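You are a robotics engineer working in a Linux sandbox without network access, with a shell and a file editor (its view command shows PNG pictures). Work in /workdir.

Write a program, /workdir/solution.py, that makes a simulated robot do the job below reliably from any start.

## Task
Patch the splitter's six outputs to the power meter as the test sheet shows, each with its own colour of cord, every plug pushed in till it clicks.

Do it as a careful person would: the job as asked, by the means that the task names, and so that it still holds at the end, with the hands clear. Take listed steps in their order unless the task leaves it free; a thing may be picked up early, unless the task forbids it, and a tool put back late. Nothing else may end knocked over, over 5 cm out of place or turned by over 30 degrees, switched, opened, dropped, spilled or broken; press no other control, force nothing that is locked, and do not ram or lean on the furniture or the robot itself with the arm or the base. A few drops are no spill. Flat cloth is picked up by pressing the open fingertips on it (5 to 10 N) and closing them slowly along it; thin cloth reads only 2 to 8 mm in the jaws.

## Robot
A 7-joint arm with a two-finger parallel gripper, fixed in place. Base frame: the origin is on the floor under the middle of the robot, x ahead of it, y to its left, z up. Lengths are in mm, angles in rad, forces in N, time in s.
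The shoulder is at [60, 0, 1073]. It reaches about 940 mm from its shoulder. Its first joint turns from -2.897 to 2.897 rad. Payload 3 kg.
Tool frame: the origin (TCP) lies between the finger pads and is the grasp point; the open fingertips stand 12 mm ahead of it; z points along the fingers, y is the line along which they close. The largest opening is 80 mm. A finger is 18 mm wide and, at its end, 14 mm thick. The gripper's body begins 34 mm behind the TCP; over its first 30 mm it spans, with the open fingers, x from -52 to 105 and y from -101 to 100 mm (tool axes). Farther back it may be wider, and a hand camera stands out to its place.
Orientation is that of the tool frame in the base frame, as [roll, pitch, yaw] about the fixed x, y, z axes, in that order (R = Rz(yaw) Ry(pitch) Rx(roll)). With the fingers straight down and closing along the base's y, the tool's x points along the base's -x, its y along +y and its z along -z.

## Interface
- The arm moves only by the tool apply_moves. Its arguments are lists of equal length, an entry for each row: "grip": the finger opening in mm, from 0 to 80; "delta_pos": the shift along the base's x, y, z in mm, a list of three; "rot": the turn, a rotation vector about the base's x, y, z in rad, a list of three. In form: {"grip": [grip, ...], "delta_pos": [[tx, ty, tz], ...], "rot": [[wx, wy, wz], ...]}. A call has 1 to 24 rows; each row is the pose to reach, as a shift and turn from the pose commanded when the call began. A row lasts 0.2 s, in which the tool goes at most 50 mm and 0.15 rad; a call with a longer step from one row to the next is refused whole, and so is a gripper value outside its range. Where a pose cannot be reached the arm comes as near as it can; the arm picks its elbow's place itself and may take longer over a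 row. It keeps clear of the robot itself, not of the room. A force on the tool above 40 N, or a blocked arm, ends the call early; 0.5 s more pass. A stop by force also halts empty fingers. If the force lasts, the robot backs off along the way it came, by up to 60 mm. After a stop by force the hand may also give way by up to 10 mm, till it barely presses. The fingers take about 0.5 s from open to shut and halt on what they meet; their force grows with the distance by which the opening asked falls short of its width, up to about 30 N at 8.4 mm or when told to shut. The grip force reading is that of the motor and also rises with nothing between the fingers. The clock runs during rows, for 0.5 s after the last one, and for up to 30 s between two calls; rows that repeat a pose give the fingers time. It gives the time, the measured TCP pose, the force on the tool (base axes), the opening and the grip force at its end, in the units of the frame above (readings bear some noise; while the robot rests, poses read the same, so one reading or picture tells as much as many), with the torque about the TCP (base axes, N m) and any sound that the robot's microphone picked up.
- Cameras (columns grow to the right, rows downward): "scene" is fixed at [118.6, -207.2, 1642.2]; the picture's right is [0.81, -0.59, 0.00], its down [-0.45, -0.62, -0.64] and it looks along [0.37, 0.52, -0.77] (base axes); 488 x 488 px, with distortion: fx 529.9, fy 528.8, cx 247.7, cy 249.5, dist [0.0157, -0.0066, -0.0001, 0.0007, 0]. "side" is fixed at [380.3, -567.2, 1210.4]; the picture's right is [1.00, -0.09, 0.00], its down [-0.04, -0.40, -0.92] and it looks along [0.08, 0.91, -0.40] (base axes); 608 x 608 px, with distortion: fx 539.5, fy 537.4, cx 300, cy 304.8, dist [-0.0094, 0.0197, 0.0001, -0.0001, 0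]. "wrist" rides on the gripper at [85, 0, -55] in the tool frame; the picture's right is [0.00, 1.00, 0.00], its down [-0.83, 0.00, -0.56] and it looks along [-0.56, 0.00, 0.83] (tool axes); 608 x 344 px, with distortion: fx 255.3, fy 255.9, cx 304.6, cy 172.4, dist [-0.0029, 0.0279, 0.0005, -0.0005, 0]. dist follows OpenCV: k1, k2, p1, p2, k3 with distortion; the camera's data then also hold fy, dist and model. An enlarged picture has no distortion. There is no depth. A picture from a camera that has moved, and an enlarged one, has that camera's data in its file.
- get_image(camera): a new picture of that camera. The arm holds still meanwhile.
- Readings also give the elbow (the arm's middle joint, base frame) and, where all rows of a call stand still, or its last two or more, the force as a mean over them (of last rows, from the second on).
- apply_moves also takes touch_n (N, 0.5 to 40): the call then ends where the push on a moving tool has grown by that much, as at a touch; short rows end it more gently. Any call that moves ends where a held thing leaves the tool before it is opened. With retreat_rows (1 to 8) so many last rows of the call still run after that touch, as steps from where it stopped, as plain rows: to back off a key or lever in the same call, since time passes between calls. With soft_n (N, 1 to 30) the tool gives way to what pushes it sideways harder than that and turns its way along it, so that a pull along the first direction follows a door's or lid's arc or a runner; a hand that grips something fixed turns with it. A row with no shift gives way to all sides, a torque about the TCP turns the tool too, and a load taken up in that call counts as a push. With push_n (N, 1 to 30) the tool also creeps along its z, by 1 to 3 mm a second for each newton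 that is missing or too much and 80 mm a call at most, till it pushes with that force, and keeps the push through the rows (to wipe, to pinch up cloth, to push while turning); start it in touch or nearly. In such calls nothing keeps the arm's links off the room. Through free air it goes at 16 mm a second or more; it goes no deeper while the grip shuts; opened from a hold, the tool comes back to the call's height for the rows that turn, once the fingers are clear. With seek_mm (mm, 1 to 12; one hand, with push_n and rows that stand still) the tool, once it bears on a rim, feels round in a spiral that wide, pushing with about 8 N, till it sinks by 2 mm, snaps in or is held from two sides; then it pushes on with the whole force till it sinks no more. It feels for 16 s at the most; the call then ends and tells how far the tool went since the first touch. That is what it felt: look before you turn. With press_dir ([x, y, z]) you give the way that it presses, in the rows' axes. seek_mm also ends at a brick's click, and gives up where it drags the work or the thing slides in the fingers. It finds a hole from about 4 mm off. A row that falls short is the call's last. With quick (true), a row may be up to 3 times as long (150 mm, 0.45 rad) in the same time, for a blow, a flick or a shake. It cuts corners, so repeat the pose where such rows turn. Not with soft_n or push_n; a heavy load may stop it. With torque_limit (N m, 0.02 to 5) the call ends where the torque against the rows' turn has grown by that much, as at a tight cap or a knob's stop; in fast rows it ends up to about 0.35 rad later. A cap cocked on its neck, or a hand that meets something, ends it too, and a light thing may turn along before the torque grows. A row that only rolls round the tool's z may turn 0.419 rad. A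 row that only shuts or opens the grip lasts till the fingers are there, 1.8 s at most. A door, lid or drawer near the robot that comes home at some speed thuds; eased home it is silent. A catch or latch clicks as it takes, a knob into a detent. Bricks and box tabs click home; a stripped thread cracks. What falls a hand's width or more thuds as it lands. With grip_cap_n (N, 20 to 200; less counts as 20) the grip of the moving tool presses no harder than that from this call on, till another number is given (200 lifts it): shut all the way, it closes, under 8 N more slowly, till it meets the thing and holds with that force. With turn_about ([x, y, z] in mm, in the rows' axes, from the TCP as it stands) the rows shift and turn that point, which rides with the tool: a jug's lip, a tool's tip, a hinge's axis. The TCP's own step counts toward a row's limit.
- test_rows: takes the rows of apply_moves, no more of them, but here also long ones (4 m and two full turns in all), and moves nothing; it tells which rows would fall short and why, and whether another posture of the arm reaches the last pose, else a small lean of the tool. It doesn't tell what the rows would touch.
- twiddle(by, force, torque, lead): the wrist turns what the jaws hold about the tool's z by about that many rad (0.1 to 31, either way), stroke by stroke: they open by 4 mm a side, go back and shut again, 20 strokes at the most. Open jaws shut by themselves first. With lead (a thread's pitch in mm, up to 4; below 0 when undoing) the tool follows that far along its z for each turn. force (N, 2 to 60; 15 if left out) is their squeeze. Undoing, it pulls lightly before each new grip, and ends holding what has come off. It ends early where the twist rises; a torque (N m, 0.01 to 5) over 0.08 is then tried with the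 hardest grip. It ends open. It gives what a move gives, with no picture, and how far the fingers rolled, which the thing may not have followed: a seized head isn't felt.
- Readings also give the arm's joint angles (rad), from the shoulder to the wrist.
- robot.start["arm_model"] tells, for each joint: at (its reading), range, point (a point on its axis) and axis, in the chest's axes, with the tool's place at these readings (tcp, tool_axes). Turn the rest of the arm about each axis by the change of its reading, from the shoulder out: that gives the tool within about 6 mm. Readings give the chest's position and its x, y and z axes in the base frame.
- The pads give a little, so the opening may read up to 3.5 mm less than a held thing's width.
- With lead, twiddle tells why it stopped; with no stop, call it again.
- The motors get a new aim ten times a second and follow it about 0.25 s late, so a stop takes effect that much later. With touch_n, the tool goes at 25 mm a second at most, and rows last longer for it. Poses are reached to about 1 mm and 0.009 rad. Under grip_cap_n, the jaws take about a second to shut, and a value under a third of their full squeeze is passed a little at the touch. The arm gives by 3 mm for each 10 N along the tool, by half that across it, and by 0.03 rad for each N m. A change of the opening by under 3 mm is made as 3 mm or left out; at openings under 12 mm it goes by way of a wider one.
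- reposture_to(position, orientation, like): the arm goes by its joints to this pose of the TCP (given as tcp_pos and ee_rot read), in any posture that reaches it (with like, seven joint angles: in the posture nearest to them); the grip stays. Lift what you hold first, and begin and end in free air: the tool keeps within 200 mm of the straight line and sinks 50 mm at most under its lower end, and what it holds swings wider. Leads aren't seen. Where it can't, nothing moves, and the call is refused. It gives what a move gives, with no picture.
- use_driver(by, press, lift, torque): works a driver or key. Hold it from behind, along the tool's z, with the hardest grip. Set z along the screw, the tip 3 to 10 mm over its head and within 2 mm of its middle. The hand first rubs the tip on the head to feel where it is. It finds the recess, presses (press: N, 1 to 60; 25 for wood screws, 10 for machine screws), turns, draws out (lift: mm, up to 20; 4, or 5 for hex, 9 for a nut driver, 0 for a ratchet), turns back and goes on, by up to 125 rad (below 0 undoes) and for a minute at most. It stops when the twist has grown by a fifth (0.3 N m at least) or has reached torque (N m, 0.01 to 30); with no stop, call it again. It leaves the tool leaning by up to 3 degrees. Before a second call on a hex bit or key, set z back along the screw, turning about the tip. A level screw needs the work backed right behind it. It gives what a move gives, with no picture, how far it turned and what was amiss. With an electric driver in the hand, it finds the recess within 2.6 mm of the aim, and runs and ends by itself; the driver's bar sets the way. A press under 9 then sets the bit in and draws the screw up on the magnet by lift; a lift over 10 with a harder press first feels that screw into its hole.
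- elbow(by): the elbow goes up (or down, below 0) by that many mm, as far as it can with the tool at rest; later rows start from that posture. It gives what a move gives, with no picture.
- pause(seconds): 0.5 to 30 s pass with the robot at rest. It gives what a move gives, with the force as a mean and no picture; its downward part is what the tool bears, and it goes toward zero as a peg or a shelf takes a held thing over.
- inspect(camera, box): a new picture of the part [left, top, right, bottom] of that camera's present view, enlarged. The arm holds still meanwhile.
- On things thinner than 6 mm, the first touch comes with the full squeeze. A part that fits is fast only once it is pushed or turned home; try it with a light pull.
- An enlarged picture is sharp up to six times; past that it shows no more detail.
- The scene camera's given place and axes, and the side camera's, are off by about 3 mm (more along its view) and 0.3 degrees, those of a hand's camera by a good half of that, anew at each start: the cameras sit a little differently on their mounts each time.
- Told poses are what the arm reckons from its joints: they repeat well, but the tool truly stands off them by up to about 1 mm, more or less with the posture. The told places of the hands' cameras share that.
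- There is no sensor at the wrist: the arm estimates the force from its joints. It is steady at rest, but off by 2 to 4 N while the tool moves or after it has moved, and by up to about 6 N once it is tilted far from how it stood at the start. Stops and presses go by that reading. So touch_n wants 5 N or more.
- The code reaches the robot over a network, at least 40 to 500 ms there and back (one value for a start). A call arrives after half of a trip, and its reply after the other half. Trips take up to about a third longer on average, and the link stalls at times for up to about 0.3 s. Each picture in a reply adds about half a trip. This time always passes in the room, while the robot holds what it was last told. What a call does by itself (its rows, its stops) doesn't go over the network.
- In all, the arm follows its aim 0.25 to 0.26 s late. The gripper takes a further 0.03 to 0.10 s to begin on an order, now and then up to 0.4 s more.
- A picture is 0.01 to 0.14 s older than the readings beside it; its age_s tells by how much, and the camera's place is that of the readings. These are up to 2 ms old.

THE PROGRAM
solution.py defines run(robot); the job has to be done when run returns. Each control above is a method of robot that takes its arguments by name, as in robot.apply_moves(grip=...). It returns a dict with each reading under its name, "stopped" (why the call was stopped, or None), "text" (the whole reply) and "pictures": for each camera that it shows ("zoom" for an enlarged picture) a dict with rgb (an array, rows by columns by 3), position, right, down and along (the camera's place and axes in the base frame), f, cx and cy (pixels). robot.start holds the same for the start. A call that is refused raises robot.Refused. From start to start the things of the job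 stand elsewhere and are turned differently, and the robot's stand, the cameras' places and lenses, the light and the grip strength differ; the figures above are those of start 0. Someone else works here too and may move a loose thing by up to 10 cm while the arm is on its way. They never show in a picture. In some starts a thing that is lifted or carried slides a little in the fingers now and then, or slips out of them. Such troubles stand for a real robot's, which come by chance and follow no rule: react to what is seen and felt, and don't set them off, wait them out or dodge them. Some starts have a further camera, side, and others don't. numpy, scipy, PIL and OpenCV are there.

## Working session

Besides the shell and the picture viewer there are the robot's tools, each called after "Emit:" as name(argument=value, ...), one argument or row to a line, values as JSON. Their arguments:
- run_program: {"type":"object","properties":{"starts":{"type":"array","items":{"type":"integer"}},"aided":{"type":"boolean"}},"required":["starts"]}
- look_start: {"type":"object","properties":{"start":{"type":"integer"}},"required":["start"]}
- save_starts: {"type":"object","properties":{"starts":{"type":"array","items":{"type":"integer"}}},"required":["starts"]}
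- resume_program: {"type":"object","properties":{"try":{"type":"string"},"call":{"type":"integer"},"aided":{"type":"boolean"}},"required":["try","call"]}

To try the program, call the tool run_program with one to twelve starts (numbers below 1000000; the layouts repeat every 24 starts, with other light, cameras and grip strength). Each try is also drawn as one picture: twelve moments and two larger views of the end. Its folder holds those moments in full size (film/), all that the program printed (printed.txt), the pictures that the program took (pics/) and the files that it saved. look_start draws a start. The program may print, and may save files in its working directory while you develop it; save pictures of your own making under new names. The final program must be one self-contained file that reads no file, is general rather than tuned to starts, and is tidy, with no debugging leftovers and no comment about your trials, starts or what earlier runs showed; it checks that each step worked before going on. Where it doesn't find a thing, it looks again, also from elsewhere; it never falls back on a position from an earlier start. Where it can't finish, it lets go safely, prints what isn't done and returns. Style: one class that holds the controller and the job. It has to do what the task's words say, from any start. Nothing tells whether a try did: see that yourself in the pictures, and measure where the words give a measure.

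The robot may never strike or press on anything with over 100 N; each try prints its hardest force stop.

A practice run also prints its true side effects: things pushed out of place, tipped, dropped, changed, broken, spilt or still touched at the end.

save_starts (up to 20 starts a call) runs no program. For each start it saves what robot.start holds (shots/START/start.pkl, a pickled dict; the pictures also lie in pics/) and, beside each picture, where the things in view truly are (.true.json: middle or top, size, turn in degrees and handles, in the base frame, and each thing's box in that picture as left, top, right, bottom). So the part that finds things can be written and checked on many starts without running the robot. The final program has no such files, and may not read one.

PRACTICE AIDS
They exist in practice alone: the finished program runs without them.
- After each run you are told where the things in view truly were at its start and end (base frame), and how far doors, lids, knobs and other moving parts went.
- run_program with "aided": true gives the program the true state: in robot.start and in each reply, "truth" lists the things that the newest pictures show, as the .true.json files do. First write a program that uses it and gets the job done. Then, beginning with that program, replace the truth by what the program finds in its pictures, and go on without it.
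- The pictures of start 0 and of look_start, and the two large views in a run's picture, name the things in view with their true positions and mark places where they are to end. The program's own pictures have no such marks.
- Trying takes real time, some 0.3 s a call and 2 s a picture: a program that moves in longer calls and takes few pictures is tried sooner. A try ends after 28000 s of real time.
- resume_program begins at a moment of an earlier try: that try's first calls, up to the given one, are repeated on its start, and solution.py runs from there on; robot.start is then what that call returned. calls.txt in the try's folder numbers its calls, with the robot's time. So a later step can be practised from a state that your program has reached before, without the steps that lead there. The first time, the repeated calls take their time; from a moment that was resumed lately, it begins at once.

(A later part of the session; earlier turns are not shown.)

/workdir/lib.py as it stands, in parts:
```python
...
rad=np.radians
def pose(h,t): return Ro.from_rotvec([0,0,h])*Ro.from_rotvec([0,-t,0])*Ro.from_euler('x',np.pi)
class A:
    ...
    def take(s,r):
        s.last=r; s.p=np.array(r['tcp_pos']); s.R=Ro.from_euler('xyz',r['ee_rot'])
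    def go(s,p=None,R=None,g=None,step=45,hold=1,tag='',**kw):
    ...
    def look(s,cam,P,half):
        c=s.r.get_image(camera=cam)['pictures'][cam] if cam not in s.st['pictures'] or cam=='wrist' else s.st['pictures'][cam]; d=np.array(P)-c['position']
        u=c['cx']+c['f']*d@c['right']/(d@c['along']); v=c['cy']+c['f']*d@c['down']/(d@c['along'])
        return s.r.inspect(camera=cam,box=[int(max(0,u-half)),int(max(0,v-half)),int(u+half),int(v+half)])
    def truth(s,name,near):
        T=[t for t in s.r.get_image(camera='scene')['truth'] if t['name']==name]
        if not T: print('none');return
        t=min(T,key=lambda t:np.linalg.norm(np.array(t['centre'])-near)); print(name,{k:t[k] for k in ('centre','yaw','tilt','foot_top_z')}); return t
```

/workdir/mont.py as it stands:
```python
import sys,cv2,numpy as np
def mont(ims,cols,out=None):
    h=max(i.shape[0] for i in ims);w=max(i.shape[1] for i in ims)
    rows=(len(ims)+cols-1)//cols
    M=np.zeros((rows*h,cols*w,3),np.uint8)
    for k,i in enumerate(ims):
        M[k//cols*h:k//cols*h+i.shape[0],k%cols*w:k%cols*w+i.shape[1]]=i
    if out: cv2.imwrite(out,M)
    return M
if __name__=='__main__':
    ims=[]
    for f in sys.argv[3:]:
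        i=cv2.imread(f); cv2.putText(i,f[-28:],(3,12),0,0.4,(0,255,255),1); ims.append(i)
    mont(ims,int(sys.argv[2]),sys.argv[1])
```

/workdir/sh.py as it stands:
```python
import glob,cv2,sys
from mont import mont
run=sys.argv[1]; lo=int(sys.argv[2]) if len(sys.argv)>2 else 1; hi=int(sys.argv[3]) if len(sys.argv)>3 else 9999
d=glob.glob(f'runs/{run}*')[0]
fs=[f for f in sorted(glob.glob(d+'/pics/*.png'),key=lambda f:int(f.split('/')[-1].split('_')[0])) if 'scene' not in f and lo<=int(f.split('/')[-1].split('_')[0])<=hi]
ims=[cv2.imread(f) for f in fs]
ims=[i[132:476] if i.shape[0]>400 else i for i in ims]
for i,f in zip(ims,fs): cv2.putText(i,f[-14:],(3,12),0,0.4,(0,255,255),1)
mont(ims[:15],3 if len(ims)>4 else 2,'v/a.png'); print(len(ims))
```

Emit:
run_program(
  starts=[0],
  aided=true,
)

```text
start 0: the program ran to its end; ended at 67 s after 35 calls; force stops 0; side effects: none; picture: runs/015_start0/film.png
truly, at the start (base frame, mm): blue patch cord middle [435.0, 427.0, 742.0]; blue plug middle [436.0, 725.0, 744.0], turned 0.0 degrees; blue plug middle [437.0, 129.0, 744.0], turned -180.0 degrees; orange patch cord middle [374.0, 309.0, 742.0]; orange plug middle [352.0, 603.0, 744.0], turned 2.0 degrees; orange plug middle [388.0, 18.0, 744.0], turned -173.0 degrees; green patch cord middle [562.0, 391.0, 742.0]; green plug middle [592.0, 688.0, 744.0], turned -6.0 degrees; green plug middle [533.0, 94.0, 744.0], turned 174.0 degrees; brown patch cord middle [445.0, 264.0, 743.0]; brown plug middle [331.0, 525.0, 746.0], turned 45.0 degrees; brown plug middle [477.0, -28.0, 744.0], turned -176.0 degrees; red patch cord middle [586.0, 235.0, 742.0]; red plug middle [592.0, 533.0, 744.0], turned -1.0 degrees; red plug middle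 [581.0, -63.0, 744.0], turned 179.0 degrees; yellow patch cord middle [346.0, 433.0, 742.0]
truly, at the end (base frame, mm): blue patch cord middle [435.0, 427.0, 742.0]; blue plug middle [436.0, 725.0, 744.0], turned 0.0 degrees; blue plug middle [437.0, 129.0, 744.0], turned -180.0 degrees; orange patch cord middle [374.0, 309.0, 742.0]; orange plug middle [352.0, 603.0, 744.0], turned 2.0 degrees; orange plug middle [388.0, 18.0, 744.0], turned -173.0 degrees; green patch cord middle [562.0, 391.0, 742.0]; green plug middle [592.0, 688.0, 744.0], turned -6.0 degrees; green plug middle [533.0, 94.0, 744.0], turned 174.0 degrees; brown patch cord middle [445.0, 264.0, 743.0]; brown plug middle [331.0, 525.0, 746.0], turned 45.0 degrees; brown plug middle [477.0, -28.0, 744.0], turned -176.0 degrees; red patch cord middle [586.0, 235.0, 742.0]; red plug middle [592.0, 533.0, 744.0], turned -1.0 degrees; red plug middle [581.0, -63.0, 744.0], turned 179.0 degrees; yellow patch cord middle [346.0, 433.0, 742.0]
 the tool got [ 0.9  0.6 -0.5  2.2 -0.5  0.1  1.3] ["stopped in row 20: the force on the tool changed by as much as was asked; the commanded pose now lies on the row's line, as far along as the tool got"]
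 53.3 [542.3, 298.8, 792.2] err [-0.25  0.36 -0.8 ] 0.1 F [-1.0, -2.9, 2.3] g 0.0 23.1 None [ 1.1  0.6 -0.6  2.3 -0.6  0.1  1.5] []
 54.3 [542.5, 298.5, 792.9] err [-0.05  0.06 -0.1 ] 0.2 F [-1.3, -3.8, 1.3] g 0.0 23.1 None [ 1.2  0.6 -0.7  2.3 -0.6  0.   1.5] []
 59.2 [597.6, 286.5, 793.2] err [-8.33  2.46  0.2 ] 0.1 F [-0.7, -1.5, 0.9] g 0.0 23.1 stopped in row 22: the force on the tool changed by as much as was asked; the commanded pose now lies on the row's line, as far along as the tool got [ 1.   0.7 -0.5  2.2 -0.6  0.1  1.4] ["stopped in row 22: the force on the tool changed by as much as was asked; the commanded pose now lies on the row's line, as far along as the tool got"]
 60.4 [542.9, 297.5, 792.9] err [ 0.35 -0.94 -0.1 ] 0.1 F [-0.2, -1.5, 2.7] g 0.0 23.6 None [ 1.2  0.6 -0.7  2.3 -0.6  0.   1.5] []
 61.4 [542.8, 298.7, 793.0] err [0.25 0.26 0.  ] 0.3 F [-0.3, -1.9, 1.7] g 0.0 23.2 None [ 1.3  0.7 -0.8  2.3 -0.6 -0.   1.6] []
 66.3 [597.0, 286.3, 792.4] err [-8.93  2.26 -0.6 ] 0.0 F [-2.7, -0.8, 2.3] g 0.0 23.2 stopped in row 22: the force on the tool changed by as much as was asked; the commanded pose now lies on the row's line, as far along as the tool got [ 1.1  0.7 -0.6  2.2 -0.6  0.   1.5] ["stopped in row 22: the force on the tool changed by as much as was asked; the commanded pose now lies on the row's line, as far along as the tool got"]
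 67.4 [543.2, 298.5, 794.0] err [0.65 0.06 1.  ] 0.0 F [-0.4, -1.4, 3.2] g 0.0 23.5 None [ 1.3  0.7 -0.8  2.3 -0.5 -0.   1.5] []
('table', 20, np.float64(0.6))
('table', 25, np.float64(0.4))
('table', 28, np.float64(0.7))
('table', 31, np.float64(0.5))
('face', 10, 762, np.float64(43.3), np.float64(762.0), [1.4, -0.8, 0.8], [0.01, 0.12, 0.15])
('face', 20, 762, np.float64(33.5), np.float64(761.8), [-2.5, -0.7, 0.9], [0.14, -0.27, 0.13])
('face', 25, 762, np.float64(28.3), np.float64(762.5), [-2.6, -1.4, 1.5], [0.13, -0.22, 0.16])
('face', 20, 793, np.float64(26.8), np.float64(793.8), [-0.6, -2.6, 2.9], [0.17, -0.24, 0.07])
('face', 25, 793, np.float64(16.3), np.float64(794.0), [-1.1, -0.9, 3.5], [0.11, 0.0, 0.13])
('face', 28, 793, np.float64(13.7), np.float64(793.2), [-0.7, -1.5, 0.9], [0.07, -0.06, 0.05])
('face', 31, 793, np.float64(14.2), np.float64(792.4), [-2.7, -0.8, 2.3], [0.08, -0.23, 0.13])
```

```bash
cd /workdir && sed -i "s/r\['stopped'\],np.array(r\['joint angles'\]).round(1),\[l for l in r\['text'\].split('\\\\n') if not l.startswith(known)\])/(r['stopped'] or '')[:30],np.array(r['joint angles']).round(1),[l[:90] for l in r['text'].split('\\\\n') if not l.startswith(known+('stopped',))])/" lib.py && cat >> lib.py <<'E'
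def P(h,t=27): return pose(rad(h)+np.pi,-rad(t))
Z=np.array([0,0,1.])
E
cat > exp.py <<'E'
def run(robot):
    a=A(robot); a.g=0
    a.go([500,500,900],P(0))
    a.go([560,533,790])
    a.go([595.5,533,770])
    a.go([595.5,533,755],touch_n=5,step=3)
    a.go(a.p-Z*1.5,hold=2)
    robot.get_image(camera='wrist')
    a.go(a.p+[-20,0,0],step=4)
    robot.get_image(camera='wrist')
    a.go(a.p+[-60,0,0],step=6)
    robot.get_image(camera='wrist')
    a.go(a.p+[0,0,20])
    a.go(a.p+[-30,0,100])
    robot.get_image(camera='wrist')
    a.truth('red plug',[592,533,744])
    # rake green cord
    a.go([590,630,800])
    a.go([594,630,756.5])
    robot.get_image(camera='wrist')
    a.go([480,630,756.5],step=10)
    robot.get_image(camera='wrist')
    a.go(a.p+[0,0,20])
    a.go(a.p+[-30,0,100])
    robot.get_image(camera='wrist')
    a.truth('green plug',[592,688,744])
    # pinch blue cord
    a.go([400,600,860],P(90),g=20)
    robot.get_image(camera='wrist')
    a.go([430,660,775])
    robot.get_image(camera='wrist')
    a.go([430,660,750],touch_n=5,step=3)
    a.go(g=0,hold=3)
    a.go(a.p+Z*15)
    robot.get_image(camera='wrist')
    a.go([400,520,a.p[2]],P(20),step=15)
    robot.get_image(camera='wrist')
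    a.go(a.p-Z*10)
    a.go(g=20,hold=3)
    a.go(a.p+[-30,0,100])
    robot.get_image(camera='wrist')
    a.truth('blue plug',[436,725,744])
E
cat lib.py exp.py > solution.py
```

```text
(no output)
```

Emit:
run_program(
  starts=[0],
  aided=true,
)

```text
start 0: the program ran to its end; ended at 41 s after 38 calls; force stops 0; side effects: none; picture: runs/016_start0/film.png
truly, at the start (base frame, mm): blue patch cord middle [435.0, 427.0, 742.0]; blue plug middle [436.0, 725.0, 744.0], turned 0.0 degrees; blue plug middle [437.0, 129.0, 744.0], turned -180.0 degrees; orange patch cord middle [374.0, 309.0, 742.0]; orange plug middle [352.0, 603.0, 744.0], turned 2.0 degrees; orange plug middle [388.0, 18.0, 744.0], turned -173.0 degrees; green patch cord middle [562.0, 391.0, 742.0]; green plug middle [592.0, 688.0, 744.0], turned -6.0 degrees; green plug middle [533.0, 94.0, 744.0], turned 174.0 degrees; brown patch cord middle [445.0, 264.0, 743.0]; brown plug middle [331.0, 525.0, 746.0], turned 45.0 degrees; brown plug middle [477.0, -28.0, 744.0], turned -176.0 degrees; red patch cord middle [586.0, 235.0, 742.0]; red plug middle [592.0, 533.0, 744.0], turned -1.0 degrees; red plug middle [581.0, -63.0, 744.0], turned 179.0 degrees; yellow patch cord middle [346.0, 433.0, 742.0]
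truly, at the end (base frame, mm): blue patch cord middle [399.0, 391.0, 742.0]; blue plug middle [459.0, 574.0, 745.0], turned -70.0 degrees; blue plug middle [438.0, 126.0, 744.0], turned 175.0 degrees; orange patch cord middle [357.0, 307.0, 742.0]; orange plug middle [345.0, 595.0, 744.0], turned -20.0 degrees; orange plug middle [387.0, 16.0, 744.0], turned -171.0 degrees; green patch cord middle [513.0, 394.0, 742.0]; green plug middle [500.0, 686.0, 744.0], turned -16.0 degrees; green plug middle [533.0, 99.0, 744.0], turned 176.0 degrees; brown patch cord middle [440.0, 263.0, 742.0]; brown plug middle [314.0, 520.0, 747.0], turned 43.0 degrees; brown plug middle [477.0, -28.0, 744.0], turned -176.0 degrees; red patch cord middle [584.0, 235.0, 742.0]; red plug middle [579.0, 533.0, 744.0], turned -1.0 degrees; red plug middle [581.0, -63.0, 744.0], turned 179.0 degrees; yellow patch cord middle [337.0, 432.0, 742.0]
-2.9, 6.0] g 0.0 23.2  [ 0.9  0.9 -0.1  1.5 -0.7  0.4  1.4] []
 12.8 [515.3, 533.2, 761.9] err [-1.   0.3 -2.1] 0.2 F [-0.8, -2.2, 2.6] g 0.0 23.5  [ 1.   0.9 -0.1  1.7 -0.7  0.4  1.6] []
 13.8 [515.5, 533.2, 782.2] err [0.2 0.  0.3] 0.0 F [-0.5, -0.8, 1.7] g 0.0 23.5  [ 1.   0.8 -0.1  1.7 -0.7  0.4  1.6] []
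 15.2 [485.4, 532.9, 882.2] err [-0.1 -0.3  0. ] 0.0 F [0.3, -1.9, 1.6] g 0.0 23.1  [ 1.   0.6 -0.1  1.9 -0.7  0.5  1.5] []
red plug {'centre': [579.0, 533.0, 744.0], 'yaw': -1.0, 'tilt': 90, 'foot_top_z': [740.0, 748.0]}
 17.0 [589.6, 629.8, 799.1] err [-0.4 -0.2 -0.9] 0.4 F [-0.8, -1.4, 2.2] g 0.0 23.8  [ 0.9  1.2 -0.   1.  -0.5  0.7  1.3] []
 17.9 [594.1, 629.8, 757.5] err [ 0.1 -0.2  1. ] 0.1 F [-0.3, -2.7, 2.2] g 0.0 23.9  [ 0.9  1.3 -0.   0.9 -0.5  0.7  1.3] []
 21.2 [480.9, 630.5, 756.3] err [ 0.9  0.5 -0.2] 0.0 F [-1.4, -2.4, 3.0] g 0.0 23.9  [ 1.1  1.  -0.1  1.4 -0.6  0.6  1.5] []
 22.3 [480.0, 630.6, 775.8] err [-0.9  0.1 -0.5] 0.0 F [-0.8, -2.4, 1.9] g 0.0 23.1  [ 1.1  1.  -0.1  1.4 -0.6  0.6  1.5] []
 23.6 [450.4, 630.8, 876.2] err [0.4 0.2 0.4] 0.0 F [-0.2, -2.0, 2.1] g 0.0 23.3  [ 1.1  0.7 -0.1  1.6 -0.6  0.7  1.5] []
green plug {'centre': [499.0, 683.0, 744.0], 'yaw': -24.0, 'tilt': 90, 'foot_top_z': [740.0, 748.0]}
 27.0 [399.9, 599.7, 859.7] err [-0.1 -0.3 -0.3] 0.2 F [1.6, -0.8, 3.6] g 20.0 0.0  [ 0.3  0.8  0.7  1.9 -0.7  0.3 -0.2] []
 28.4 [429.8, 660.1, 775.0] err [-0.2  0.1  0. ] 0.1 F [0.3, -1.9, 1.3] g 20.0 0.1  [ 0.5  1.1  0.6  1.5 -0.7  0.3 -0.2] []
 31.0 [431.0, 659.9, 755.5] err [ 1.  -0.1  5.5] 0.0 F [0.3, -3.8, 3.6] g 20.0 0.1 stopped in row 9: the force on [ 0.5  1.2  0.6  1.5 -0.7  0.3 -0.3] []
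 32.5 [431.1, 659.9, 755.8] err [0.1 0.  0.3] 0.0 F [0.3, -3.6, 4.2] g 0.0 23.6  [ 0.5  1.2  0.6  1.5 -0.7  0.3 -0.3] []
 33.5 [430.3, 660.0, 770.5] err [-0.8  0.1 -0.3] 0.0 F [0.0, -1.9, 1.4] g 0.0 23.9  [ 0.5  1.1  0.6  1.5 -0.7  0.3 -0.2] []
 36.4 [400.0, 519.8, 771.4] err [ 0.  -0.2  0.9] 0.2 F [-1.0, -2.6, 3.1] g 0.0 23.4  [ 1.5  0.7 -0.5  2.1 -0.4  0.   1.2] []
 37.4 [399.9, 520.1, 760.0] err [-0.1  0.3 -1.4] 0.1 F [0.4, -2.5, 3.4] g 0.0 23.7  [ 1.5  0.8 -0.5  2.1 -0.4 -0.   1.2] []
 39.0 [399.9, 520.1, 759.9] err [ 0.   0.  -0.1] 0.0 F [0.6, -2.2, 3.3] g 20.0 0.0  [ 1.5  0.8 -0.5  2.1 -0.4 -0.   1.2] []
 40.4 [370.0, 519.3, 860.6] err [ 0.1 -0.8  0.7] 0.0 F [-1.8, -2.1, 1.6] g 20.0 0.1  [ 1.6  0.5 -0.6  2.2 -0.4  0.2  1.2] []
blue plug {'centre': [459.0, 574.0, 745.0], 'yaw': -70.0, 'tilt': 90, 'foot_top_z': [740.0, 751.0]}
```

```bash
cd /workdir && cut -c1-150 runs/016_start0/printed.txt | head -14; python3 sh.py 016
```

```text
 3.0 [500.0, 499.4, 899.6] err [ 0.  -0.6 -0.4] 0.4 F [0.2, -1.7, 2.9] g 0.0 23.7  [ 0.9  0.5 -0.1  1.9 -0.7  0.5  1.5] []
 4.3 [559.8, 533.6, 790.7] err [-0.2  0.6  0.7] 0.1 F [-0.5, -0.9, 1.8] g 0.0 23.2  [ 0.9  0.9 -0.1  1.6 -0.7  0.5  1.5] []
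 5.3 [595.5, 532.7, 769.5] err [ 0.  -0.3 -0.5] 0.0 F [-0.6, -2.1, 2.2] g 0.0 23.7  [ 0.9  1.  -0.1  1.5 -0.7  0.5  1.4] []
 6.9 [595.8, 533.7, 763.6] err [0.3 0.7 8.6] 0.0 F [-1.5, -2.6, 2.2] g 0.0 23.6 stopped in row 5: the force on [ 0.9  1.  -0.1  1.5 -0.7  0.5  1.4] []
 8.0 [595.4, 533.6, 763.7] err [-0.4 -0.1  1.6] 0.1 F [-1.2, -2.7, 5.5] g 0.0 23.5  [ 0.9  1.  -0.1  1.5 -0.7  0.5  1.4] []
 9.9 [576.3, 532.9, 764.0] err [ 0.9 -0.7  0.3] 0.1 F [1.2, -2.9, 6.0] g 0.0 23.2  [ 0.9  0.9 -0.1  1.5 -0.7  0.4  1.4] []
 12.8 [515.3, 533.2, 761.9] err [-1.   0.3 -2.1] 0.2 F [-0.8, -2.2, 2.6] g 0.0 23.5  [ 1.   0.9 -0.1  1.7 -0.7  0.4  1.6] []
 13.8 [515.5, 533.2, 782.2] err [0.2 0.  0.3] 0.0 F [-0.5, -0.8, 1.7] g 0.0 23.5  [ 1.   0.8 -0.1  1.7 -0.7  0.4  1.6] []
 15.2 [485.4, 532.9, 882.2] err [-0.1 -0.3  0. ] 0.0 F [0.3, -1.9, 1.6] g 0.0 23.1  [ 1.   0.6 -0.1  1.9 -0.7  0.5  1.5] []
red plug {'centre': [579.0, 533.0, 744.0], 'yaw': -1.0, 'tilt': 90, 'foot_top_z': [740.0, 748.0]}
 17.0 [589.6, 629.8, 799.1] err [-0.4 -0.2 -0.9] 0.4 F [-0.8, -1.4, 2.2] g 0.0 23.8  [ 0.9  1.2 -0.   1.  -0.5  0.7  1.3] []
 17.9 [594.1, 629.8, 757.5] err [ 0.1 -0.2  1. ] 0.1 F [-0.3, -2.7, 2.2] g 0.0 23.9  [ 0.9  1.3 -0.   0.9 -0.5  0.7  1.3] []
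 21.2 [480.9, 630.5, 756.3] err [ 0.9  0.5 -0.2] 0.0 F [-1.4, -2.4, 3.0] g 0.0 23.9  [ 1.1  1.  -0.1  1.4 -0.6  0.6  1.5] []
 22.3 [480.0, 630.6, 775.8] err [-0.9  0.1 -0.5] 0.0 F [-0.8, -2.4, 1.9] g 0.0 23.1  [ 1.1  1.  -0.1  1.4 -0.6  0.6  1.5] []
12
```

View /workdir/v/a.png

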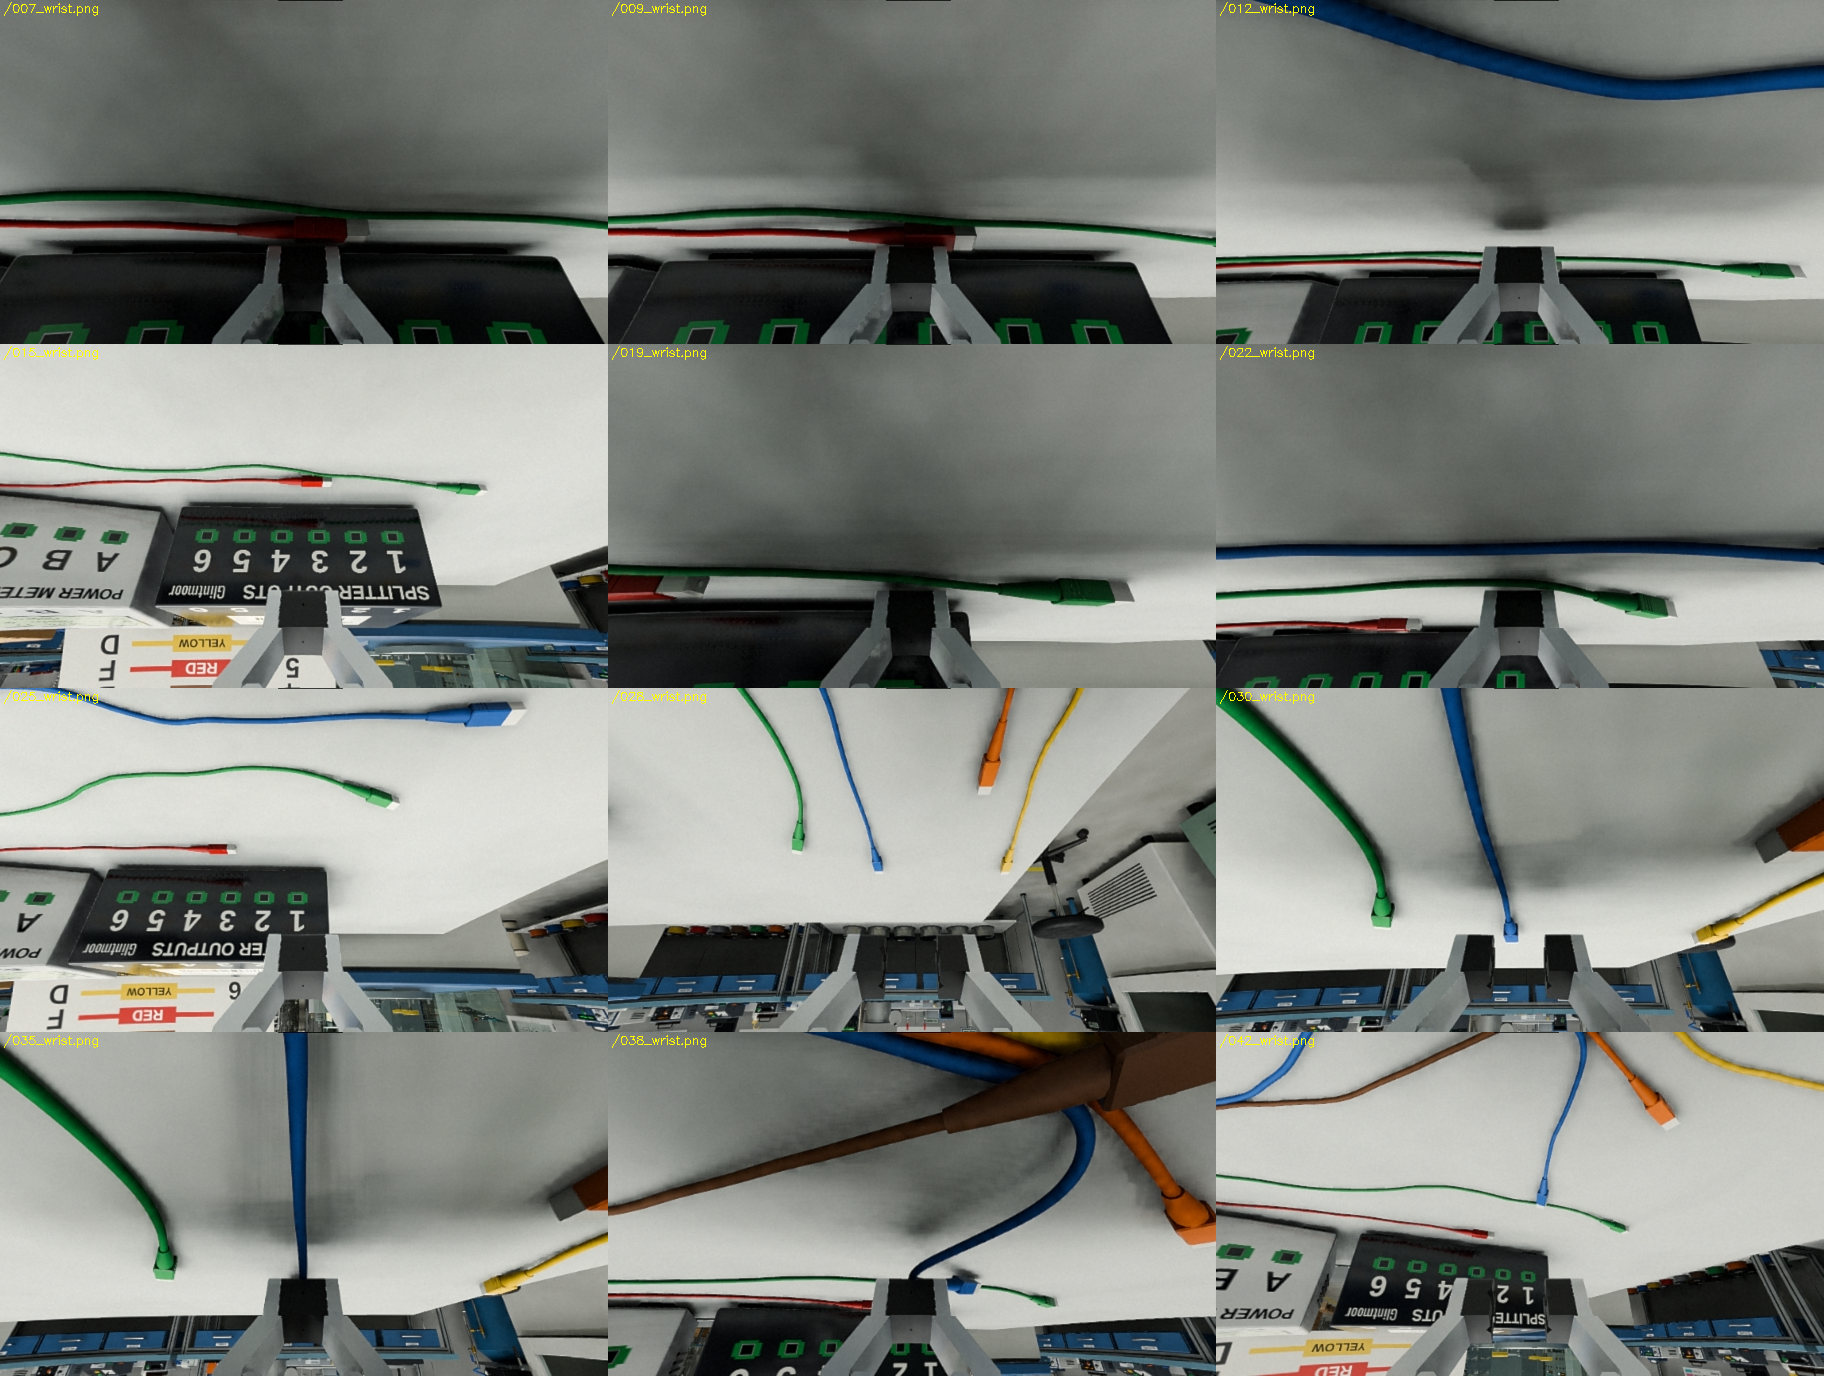

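```bash
cd /workdir && cat > exp.py <<'E'
def insert(a,S,hd,z,back=22):
    n=np.array([np.cos(rad(hd)),np.sin(rad(hd)),0]); S=np.array([S[0],S[1],z])
    a.go(S-n*80+Z*45,P(hd)); a.r.get_image(camera='wrist'); a.r.inspect(camera='wrist',box=[254,215,356,285])
    a.go(S-n*(back+10)); a.go(S-n*(back+10),hold=2); a.r.get_image(camera='wrist')
    r=a.go(S-n*(back-18),step=1.3,touch_n=22,tag='PUSH'); print('depth',(S-a.p)@n)
    if 'heard' not in r:
        a.go(S-n*(back+3))
        r=a.r.apply_moves(grip=[0]*3,delta_pos=[[0,0,0]]*3,rot=[[0,0,0]]*3,push_n=25,seek_mm=4,press_dir=n.tolist()); a.take(r); print('SEEK',r.get('heard'),r['stopped'],a.p-S,(S-a.p)@n)
    a.go(g=20,hold=2); a.go(a.p+Z*30); a.go(a.p+Z*40-n*30); a.r.get_image(camera='wrist')
def pick(a,t,up,s):
    hd=t['yaw']+90; d=np.array([np.cos(rad(hd)),np.sin(rad(hd)),0]); c=np.array(t['centre'])+d*s
    a.go([c[0],c[1],860],P(hd),g=20); a.go([c[0],c[1],768]); a.go([c[0],c[1],750],touch_n=5,step=2); z0=a.p[2]
    a.go([c[0],c[1],z0+up],hold=2); a.go(g=0,hold=3,tag='GRIP'); z=a.p[2]; a.r.inspect(camera='wrist',box=[254,215,356,285]); a.go(a.p+Z*80,step=20)
    return z,d
def run(robot):
    a=A(robot); a.g=20
    a.go([420,250,950],P(-20))
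    z,d=pick(a,dict(centre=[437,129,744],yaw=-180),3.2,4)
    insert(a,[606.6,264.4],-12.8,z+38.1,21.5)
    a.go(a.p+Z*60)
    z,d=pick(a,dict(centre=[477,-28,744],yaw=-176),0,1)
    a.go([440,-20,900])
    R0=a.R
    a.go(a.p,Ro.from_rotvec(d*rad(80))*R0)
    a.go([440,-20,855])
    a.look('scene',a.p,30)
    a.go(g=30,hold=4)
    a.go([400,0,950],R0)
    t=a.truth('brown plug',[440,-20,744]); a.look('scene',t['centre'],20)
    z,d=pick(a,t,0,1)
    insert(a,[615.0,301.5],-12.8,z+38.1,24.5)
E
cat lib.py exp.py > solution.py
```

```text
(no output)
```

Emit:
run_program(
  starts=[0],
  aided=true,
)

```text
start 0: the program ran to its end; ended at 94 s after 57 calls; force stops 0; side effects: none; picture: runs/017_start0/film.png
truly, at the start (base frame, mm): blue patch cord middle [435.0, 427.0, 742.0]; blue plug middle [436.0, 725.0, 744.0], turned 0.0 degrees; blue plug middle [437.0, 129.0, 744.0], turned -180.0 degrees; orange patch cord middle [374.0, 309.0, 742.0]; orange plug middle [352.0, 603.0, 744.0], turned 2.0 degrees; orange plug middle [388.0, 18.0, 744.0], turned -173.0 degrees; green patch cord middle [562.0, 391.0, 742.0]; green plug middle [592.0, 688.0, 744.0], turned -6.0 degrees; green plug middle [533.0, 94.0, 744.0], turned 174.0 degrees; brown patch cord middle [445.0, 264.0, 743.0]; brown plug middle [331.0, 525.0, 746.0], turned 45.0 degrees; brown plug middle [477.0, -28.0, 744.0], turned -176.0 degrees; red patch cord middle [586.0, 235.0, 742.0]; red plug middle [592.0, 533.0, 744.0], turned -1.0 degrees; red plug middle [581.0, -63.0, 744.0], turned 179.0 degrees; yellow patch cord middle [346.0, 433.0, 742.0]
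truly, at the end (base frame, mm): blue patch cord middle [456.0, 442.0, 749.0]; blue plug middle [436.0, 713.0, 744.0], turned 0.0 degrees; blue plug middle [637.0, 267.0, 783.0], turned -110.0 degrees; orange patch cord middle [374.0, 310.0, 742.0]; orange plug middle [352.0, 604.0, 744.0], turned 2.0 degrees; orange plug middle [388.0, 18.0, 744.0], turned -172.0 degrees; green patch cord middle [562.0, 391.0, 742.0]; green plug middle [592.0, 688.0, 744.0], turned -6.0 degrees; green plug middle [533.0, 94.0, 744.0], turned 174.0 degrees; brown patch cord middle [471.0, 342.0, 751.0]; brown plug middle [326.0, 527.0, 746.0], turned 64.0 degrees; brown plug middle [647.0, 302.0, 783.0], turned -105.0 degrees; red patch cord middle [586.0, 235.0, 742.0]; red plug middle [592.0, 533.0, 744.0], turned -1.0 degrees; red plug middle [581.0, -63.0, 744.0], turned 179.0 degrees; yellow patch cord middle [346.0, 433.0, 742.0]
m can: row 10 (row 10: joint 2, 5 at its end (1 i']
 52.6 [440.5, -20.9, 896.6] err [ 0.5 -0.9 41.6] 0.1 F [-0.3, -1.8, 2.3] g 8.0 30.1  [-0.9 -1.7  2.2  2.8  2.9  0.3  0.7] ['out of reach, approached as far as the arm can: row 1 (row 1: the arm would meet the robot']
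 54.5 [440.4, -20.9, 895.9] err [-0.1  0.  -0.7] 0.0 F [-0.4, -2.3, 2.8] g 30.0 0.1  [-0.9 -1.7  2.2  2.8  2.9  0.3  0.7] []
 57.1 [399.7, 0.1, 950.3] err [-0.3  0.1  0.3] 0.2 F [0.0, -0.1, 0.4] g 30.0 0.0  [-1.  -1.2  1.4  2.8  0.8  1.   1.1] []
brown plug {'centre': [484.0, -39.0, 744.0], 'yaw': -167.0, 'tilt': 90, 'foot_top_z': [740.0, 748.0]}
 58.7 [484.6, -39.8, 859.7] err [ 0.38  0.17 -0.3 ] 0.3 F [0.7, -1.5, 0.5] g 20.0 0.0  [-1.5 -1.   1.8  2.6  1.1  0.6  0.8] []
 60.0 [483.8, -39.9, 767.8] err [-0.42  0.07 -0.2 ] 0.1 F [0.0, -0.1, 1.1] g 20.0 0.0  [-1.7 -1.1  2.2  2.5  1.3  0.4  0.7] []
 62.4 [484.2, -39.5, 754.9] err [-0.02  0.47  4.9 ] 0.1 F [-0.4, 0.8, 1.9] g 20.0 0.0 stopped in row 9: the force on [-1.8 -1.1  2.2  2.5  1.3  0.4  0.7] []
 63.6 [484.5, -40.9, 755.3] err [ 0.28 -0.93  0.4 ] 0.1 F [-0.2, 0.7, 2.0] g 20.0 0.2  [-1.8 -1.1  2.2  2.5  1.3  0.4  0.7] []
GRIP 65.1 [484.5, -40.8, 755.2] err [ 0.   0.1 -0.1] 0.0 F [-0.5, 0.8, 2.1] g 8.0 30.0  [-1.8 -1.1  2.2  2.5  1.3  0.4  0.7] []
 66.8 [484.1, -40.8, 835.0] err [-0.4  0.  -0.2] 0.1 F [-0.9, 0.8, 2.4] g 8.0 30.0  [-1.6 -1.   1.9  2.6  1.1  0.5  0.8] []
 69.3 [537.4, 319.4, 838.8] err [0.41 0.18 0.5 ] 0.1 F [-1.4, -1.9, 2.4] g 8.0 29.9  [-1.4 -0.9  2.1  2.2  1.   0.3  0.3] []
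 70.7 [581.1, 309.3, 792.7] err [-0.26  0.16 -0.6 ] 0.1 F [0.3, -2.8, 1.7] g 8.0 29.8  [-1.6 -1.   2.3  2.1  1.1  0.3  0.2] []
 71.9 [582.3, 308.7, 793.7] err [ 0.94 -0.44  0.4 ] 0.0 F [0.4, -2.6, 2.0] g 8.0 30.6  [-1.6 -1.   2.3  2.1  1.1  0.3  0.2] []
PUSH 76.9 [605.5, 304.3, 792.7] err [-3.16  1.36 -0.6 ] 1.6 F [-9.1, -4.3, -1.2] g 8.0 29.8  [-1.7 -1.   2.3  2.   1.1  0.2  0.1] []
depth 9.884254659237362
 77.9 [590.8, 306.0, 793.1] err [ 2.62 -1.59 -0.2 ] 1.6 F [1.0, -2.5, 1.8] g 8.0 30.0  [-1.6 -1.   2.3  2.1  1.1  0.3  0.2] []
SEEK None None [33.2 -4.5  2.3] -33.37192680223235
 92.1 [647.7, 297.6, 796.1] err [-0.5  0.6  0.5] 0.2 F [-3.3, -0.2, 1.0] g 19.8 0.1  [-1.8 -1.   2.4  1.9  1.1  0.3  0. ] []
 93.0 [649.8, 295.5, 822.5] err [ 2.1 -2.1 -3.6] 0.6 F [-16.2, 4.3, -1.3] g 19.8 0.0  [-1.8 -0.9  2.3  1.9  1.1  0.3  0.1] []
 94.2 [624.5, 298.5, 866.3] err [ 3.95 -3.65  3.8 ] 0.9 F [0.3, -2.7, 2.3] g 20.2 0.1  [-1.6 -0.8  2.2  2.1  1.   0.3  0.1] []
```

```bash
cd /workdir && grep -E "GRIP|PUSH|depth|SEEK|plug|reach" runs/017_start0/printed.txt | cut -c1-250; python3 sh.py 017
```

```text
GRIP 12.5 [437.6, 124.4, 758.0] err [0. 0. 0.] 0.0 F [-0.3, -1.4, 1.0] g 7.6 29.8  [-1.5 -0.8  2.2  2.5  0.6  0.5  1.7] []
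PUSH 24.4 [593.9, 267.4, 796.8] err [-9.29  2.22  0.7 ] 0.3 F [0.0, -2.0, 0.9] g 8.0 30.2 stopped in row 21: the force o [-2.  -0.7  2.5  2.2  0.1  0.   0.8] []
depth 13.049042292539099
SEEK None stopped in row 3: it sank and bears again, or is held from two sides; the commanded pose is now the measured one [0.3 2.1 0.5] 0.17270703870926168
GRIP 45.4 [476.9, -29.7, 754.7] err [0. 0. 0.] 0.0 F [-0.1, -0.8, 1.5] g 8.0 30.0  [-2.1 -0.7  2.3  2.6  0.3  0.2  1.6] []
 51.8 [440.5, -20.9, 900.7] err [ 0.1 -1.   0.5] 10.4 F [-0.8, -0.6, 1.9] g 8.0 29.7  [-0.9 -1.7  2.2  2.8  2.9  0.3  0.7] ['out of reach, approached as far as the arm can: row 10 (row 10: joint 2, 5 at its end (1 i']
 52.6 [440.5, -20.9, 896.6] err [ 0.5 -0.9 41.6] 0.1 F [-0.3, -1.8, 2.3] g 8.0 30.1  [-0.9 -1.7  2.2  2.8  2.9  0.3  0.7] ['out of reach, approached as far as the arm can: row 1 (row 1: the arm would meet the robot']
brown plug {'centre': [484.0, -39.0, 744.0], 'yaw': -167.0, 'tilt': 90, 'foot_top_z': [740.0, 748.0]}
GRIP 65.1 [484.5, -40.8, 755.2] err [ 0.   0.1 -0.1] 0.0 F [-0.5, 0.8, 2.1] g 8.0 30.0  [-1.8 -1.1  2.2  2.5  1.3  0.4  0.7] []
PUSH 76.9 [605.5, 304.3, 792.7] err [-3.16  1.36 -0.6 ] 1.6 F [-9.1, -4.3, -1.2] g 8.0 29.8  [-1.7 -1.   2.3  2.   1.1  0.2  0.1] []
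depth 9.884254659237362
SEEK None None [33.2 -4.5  2.3] -33.37192680223235
13
```

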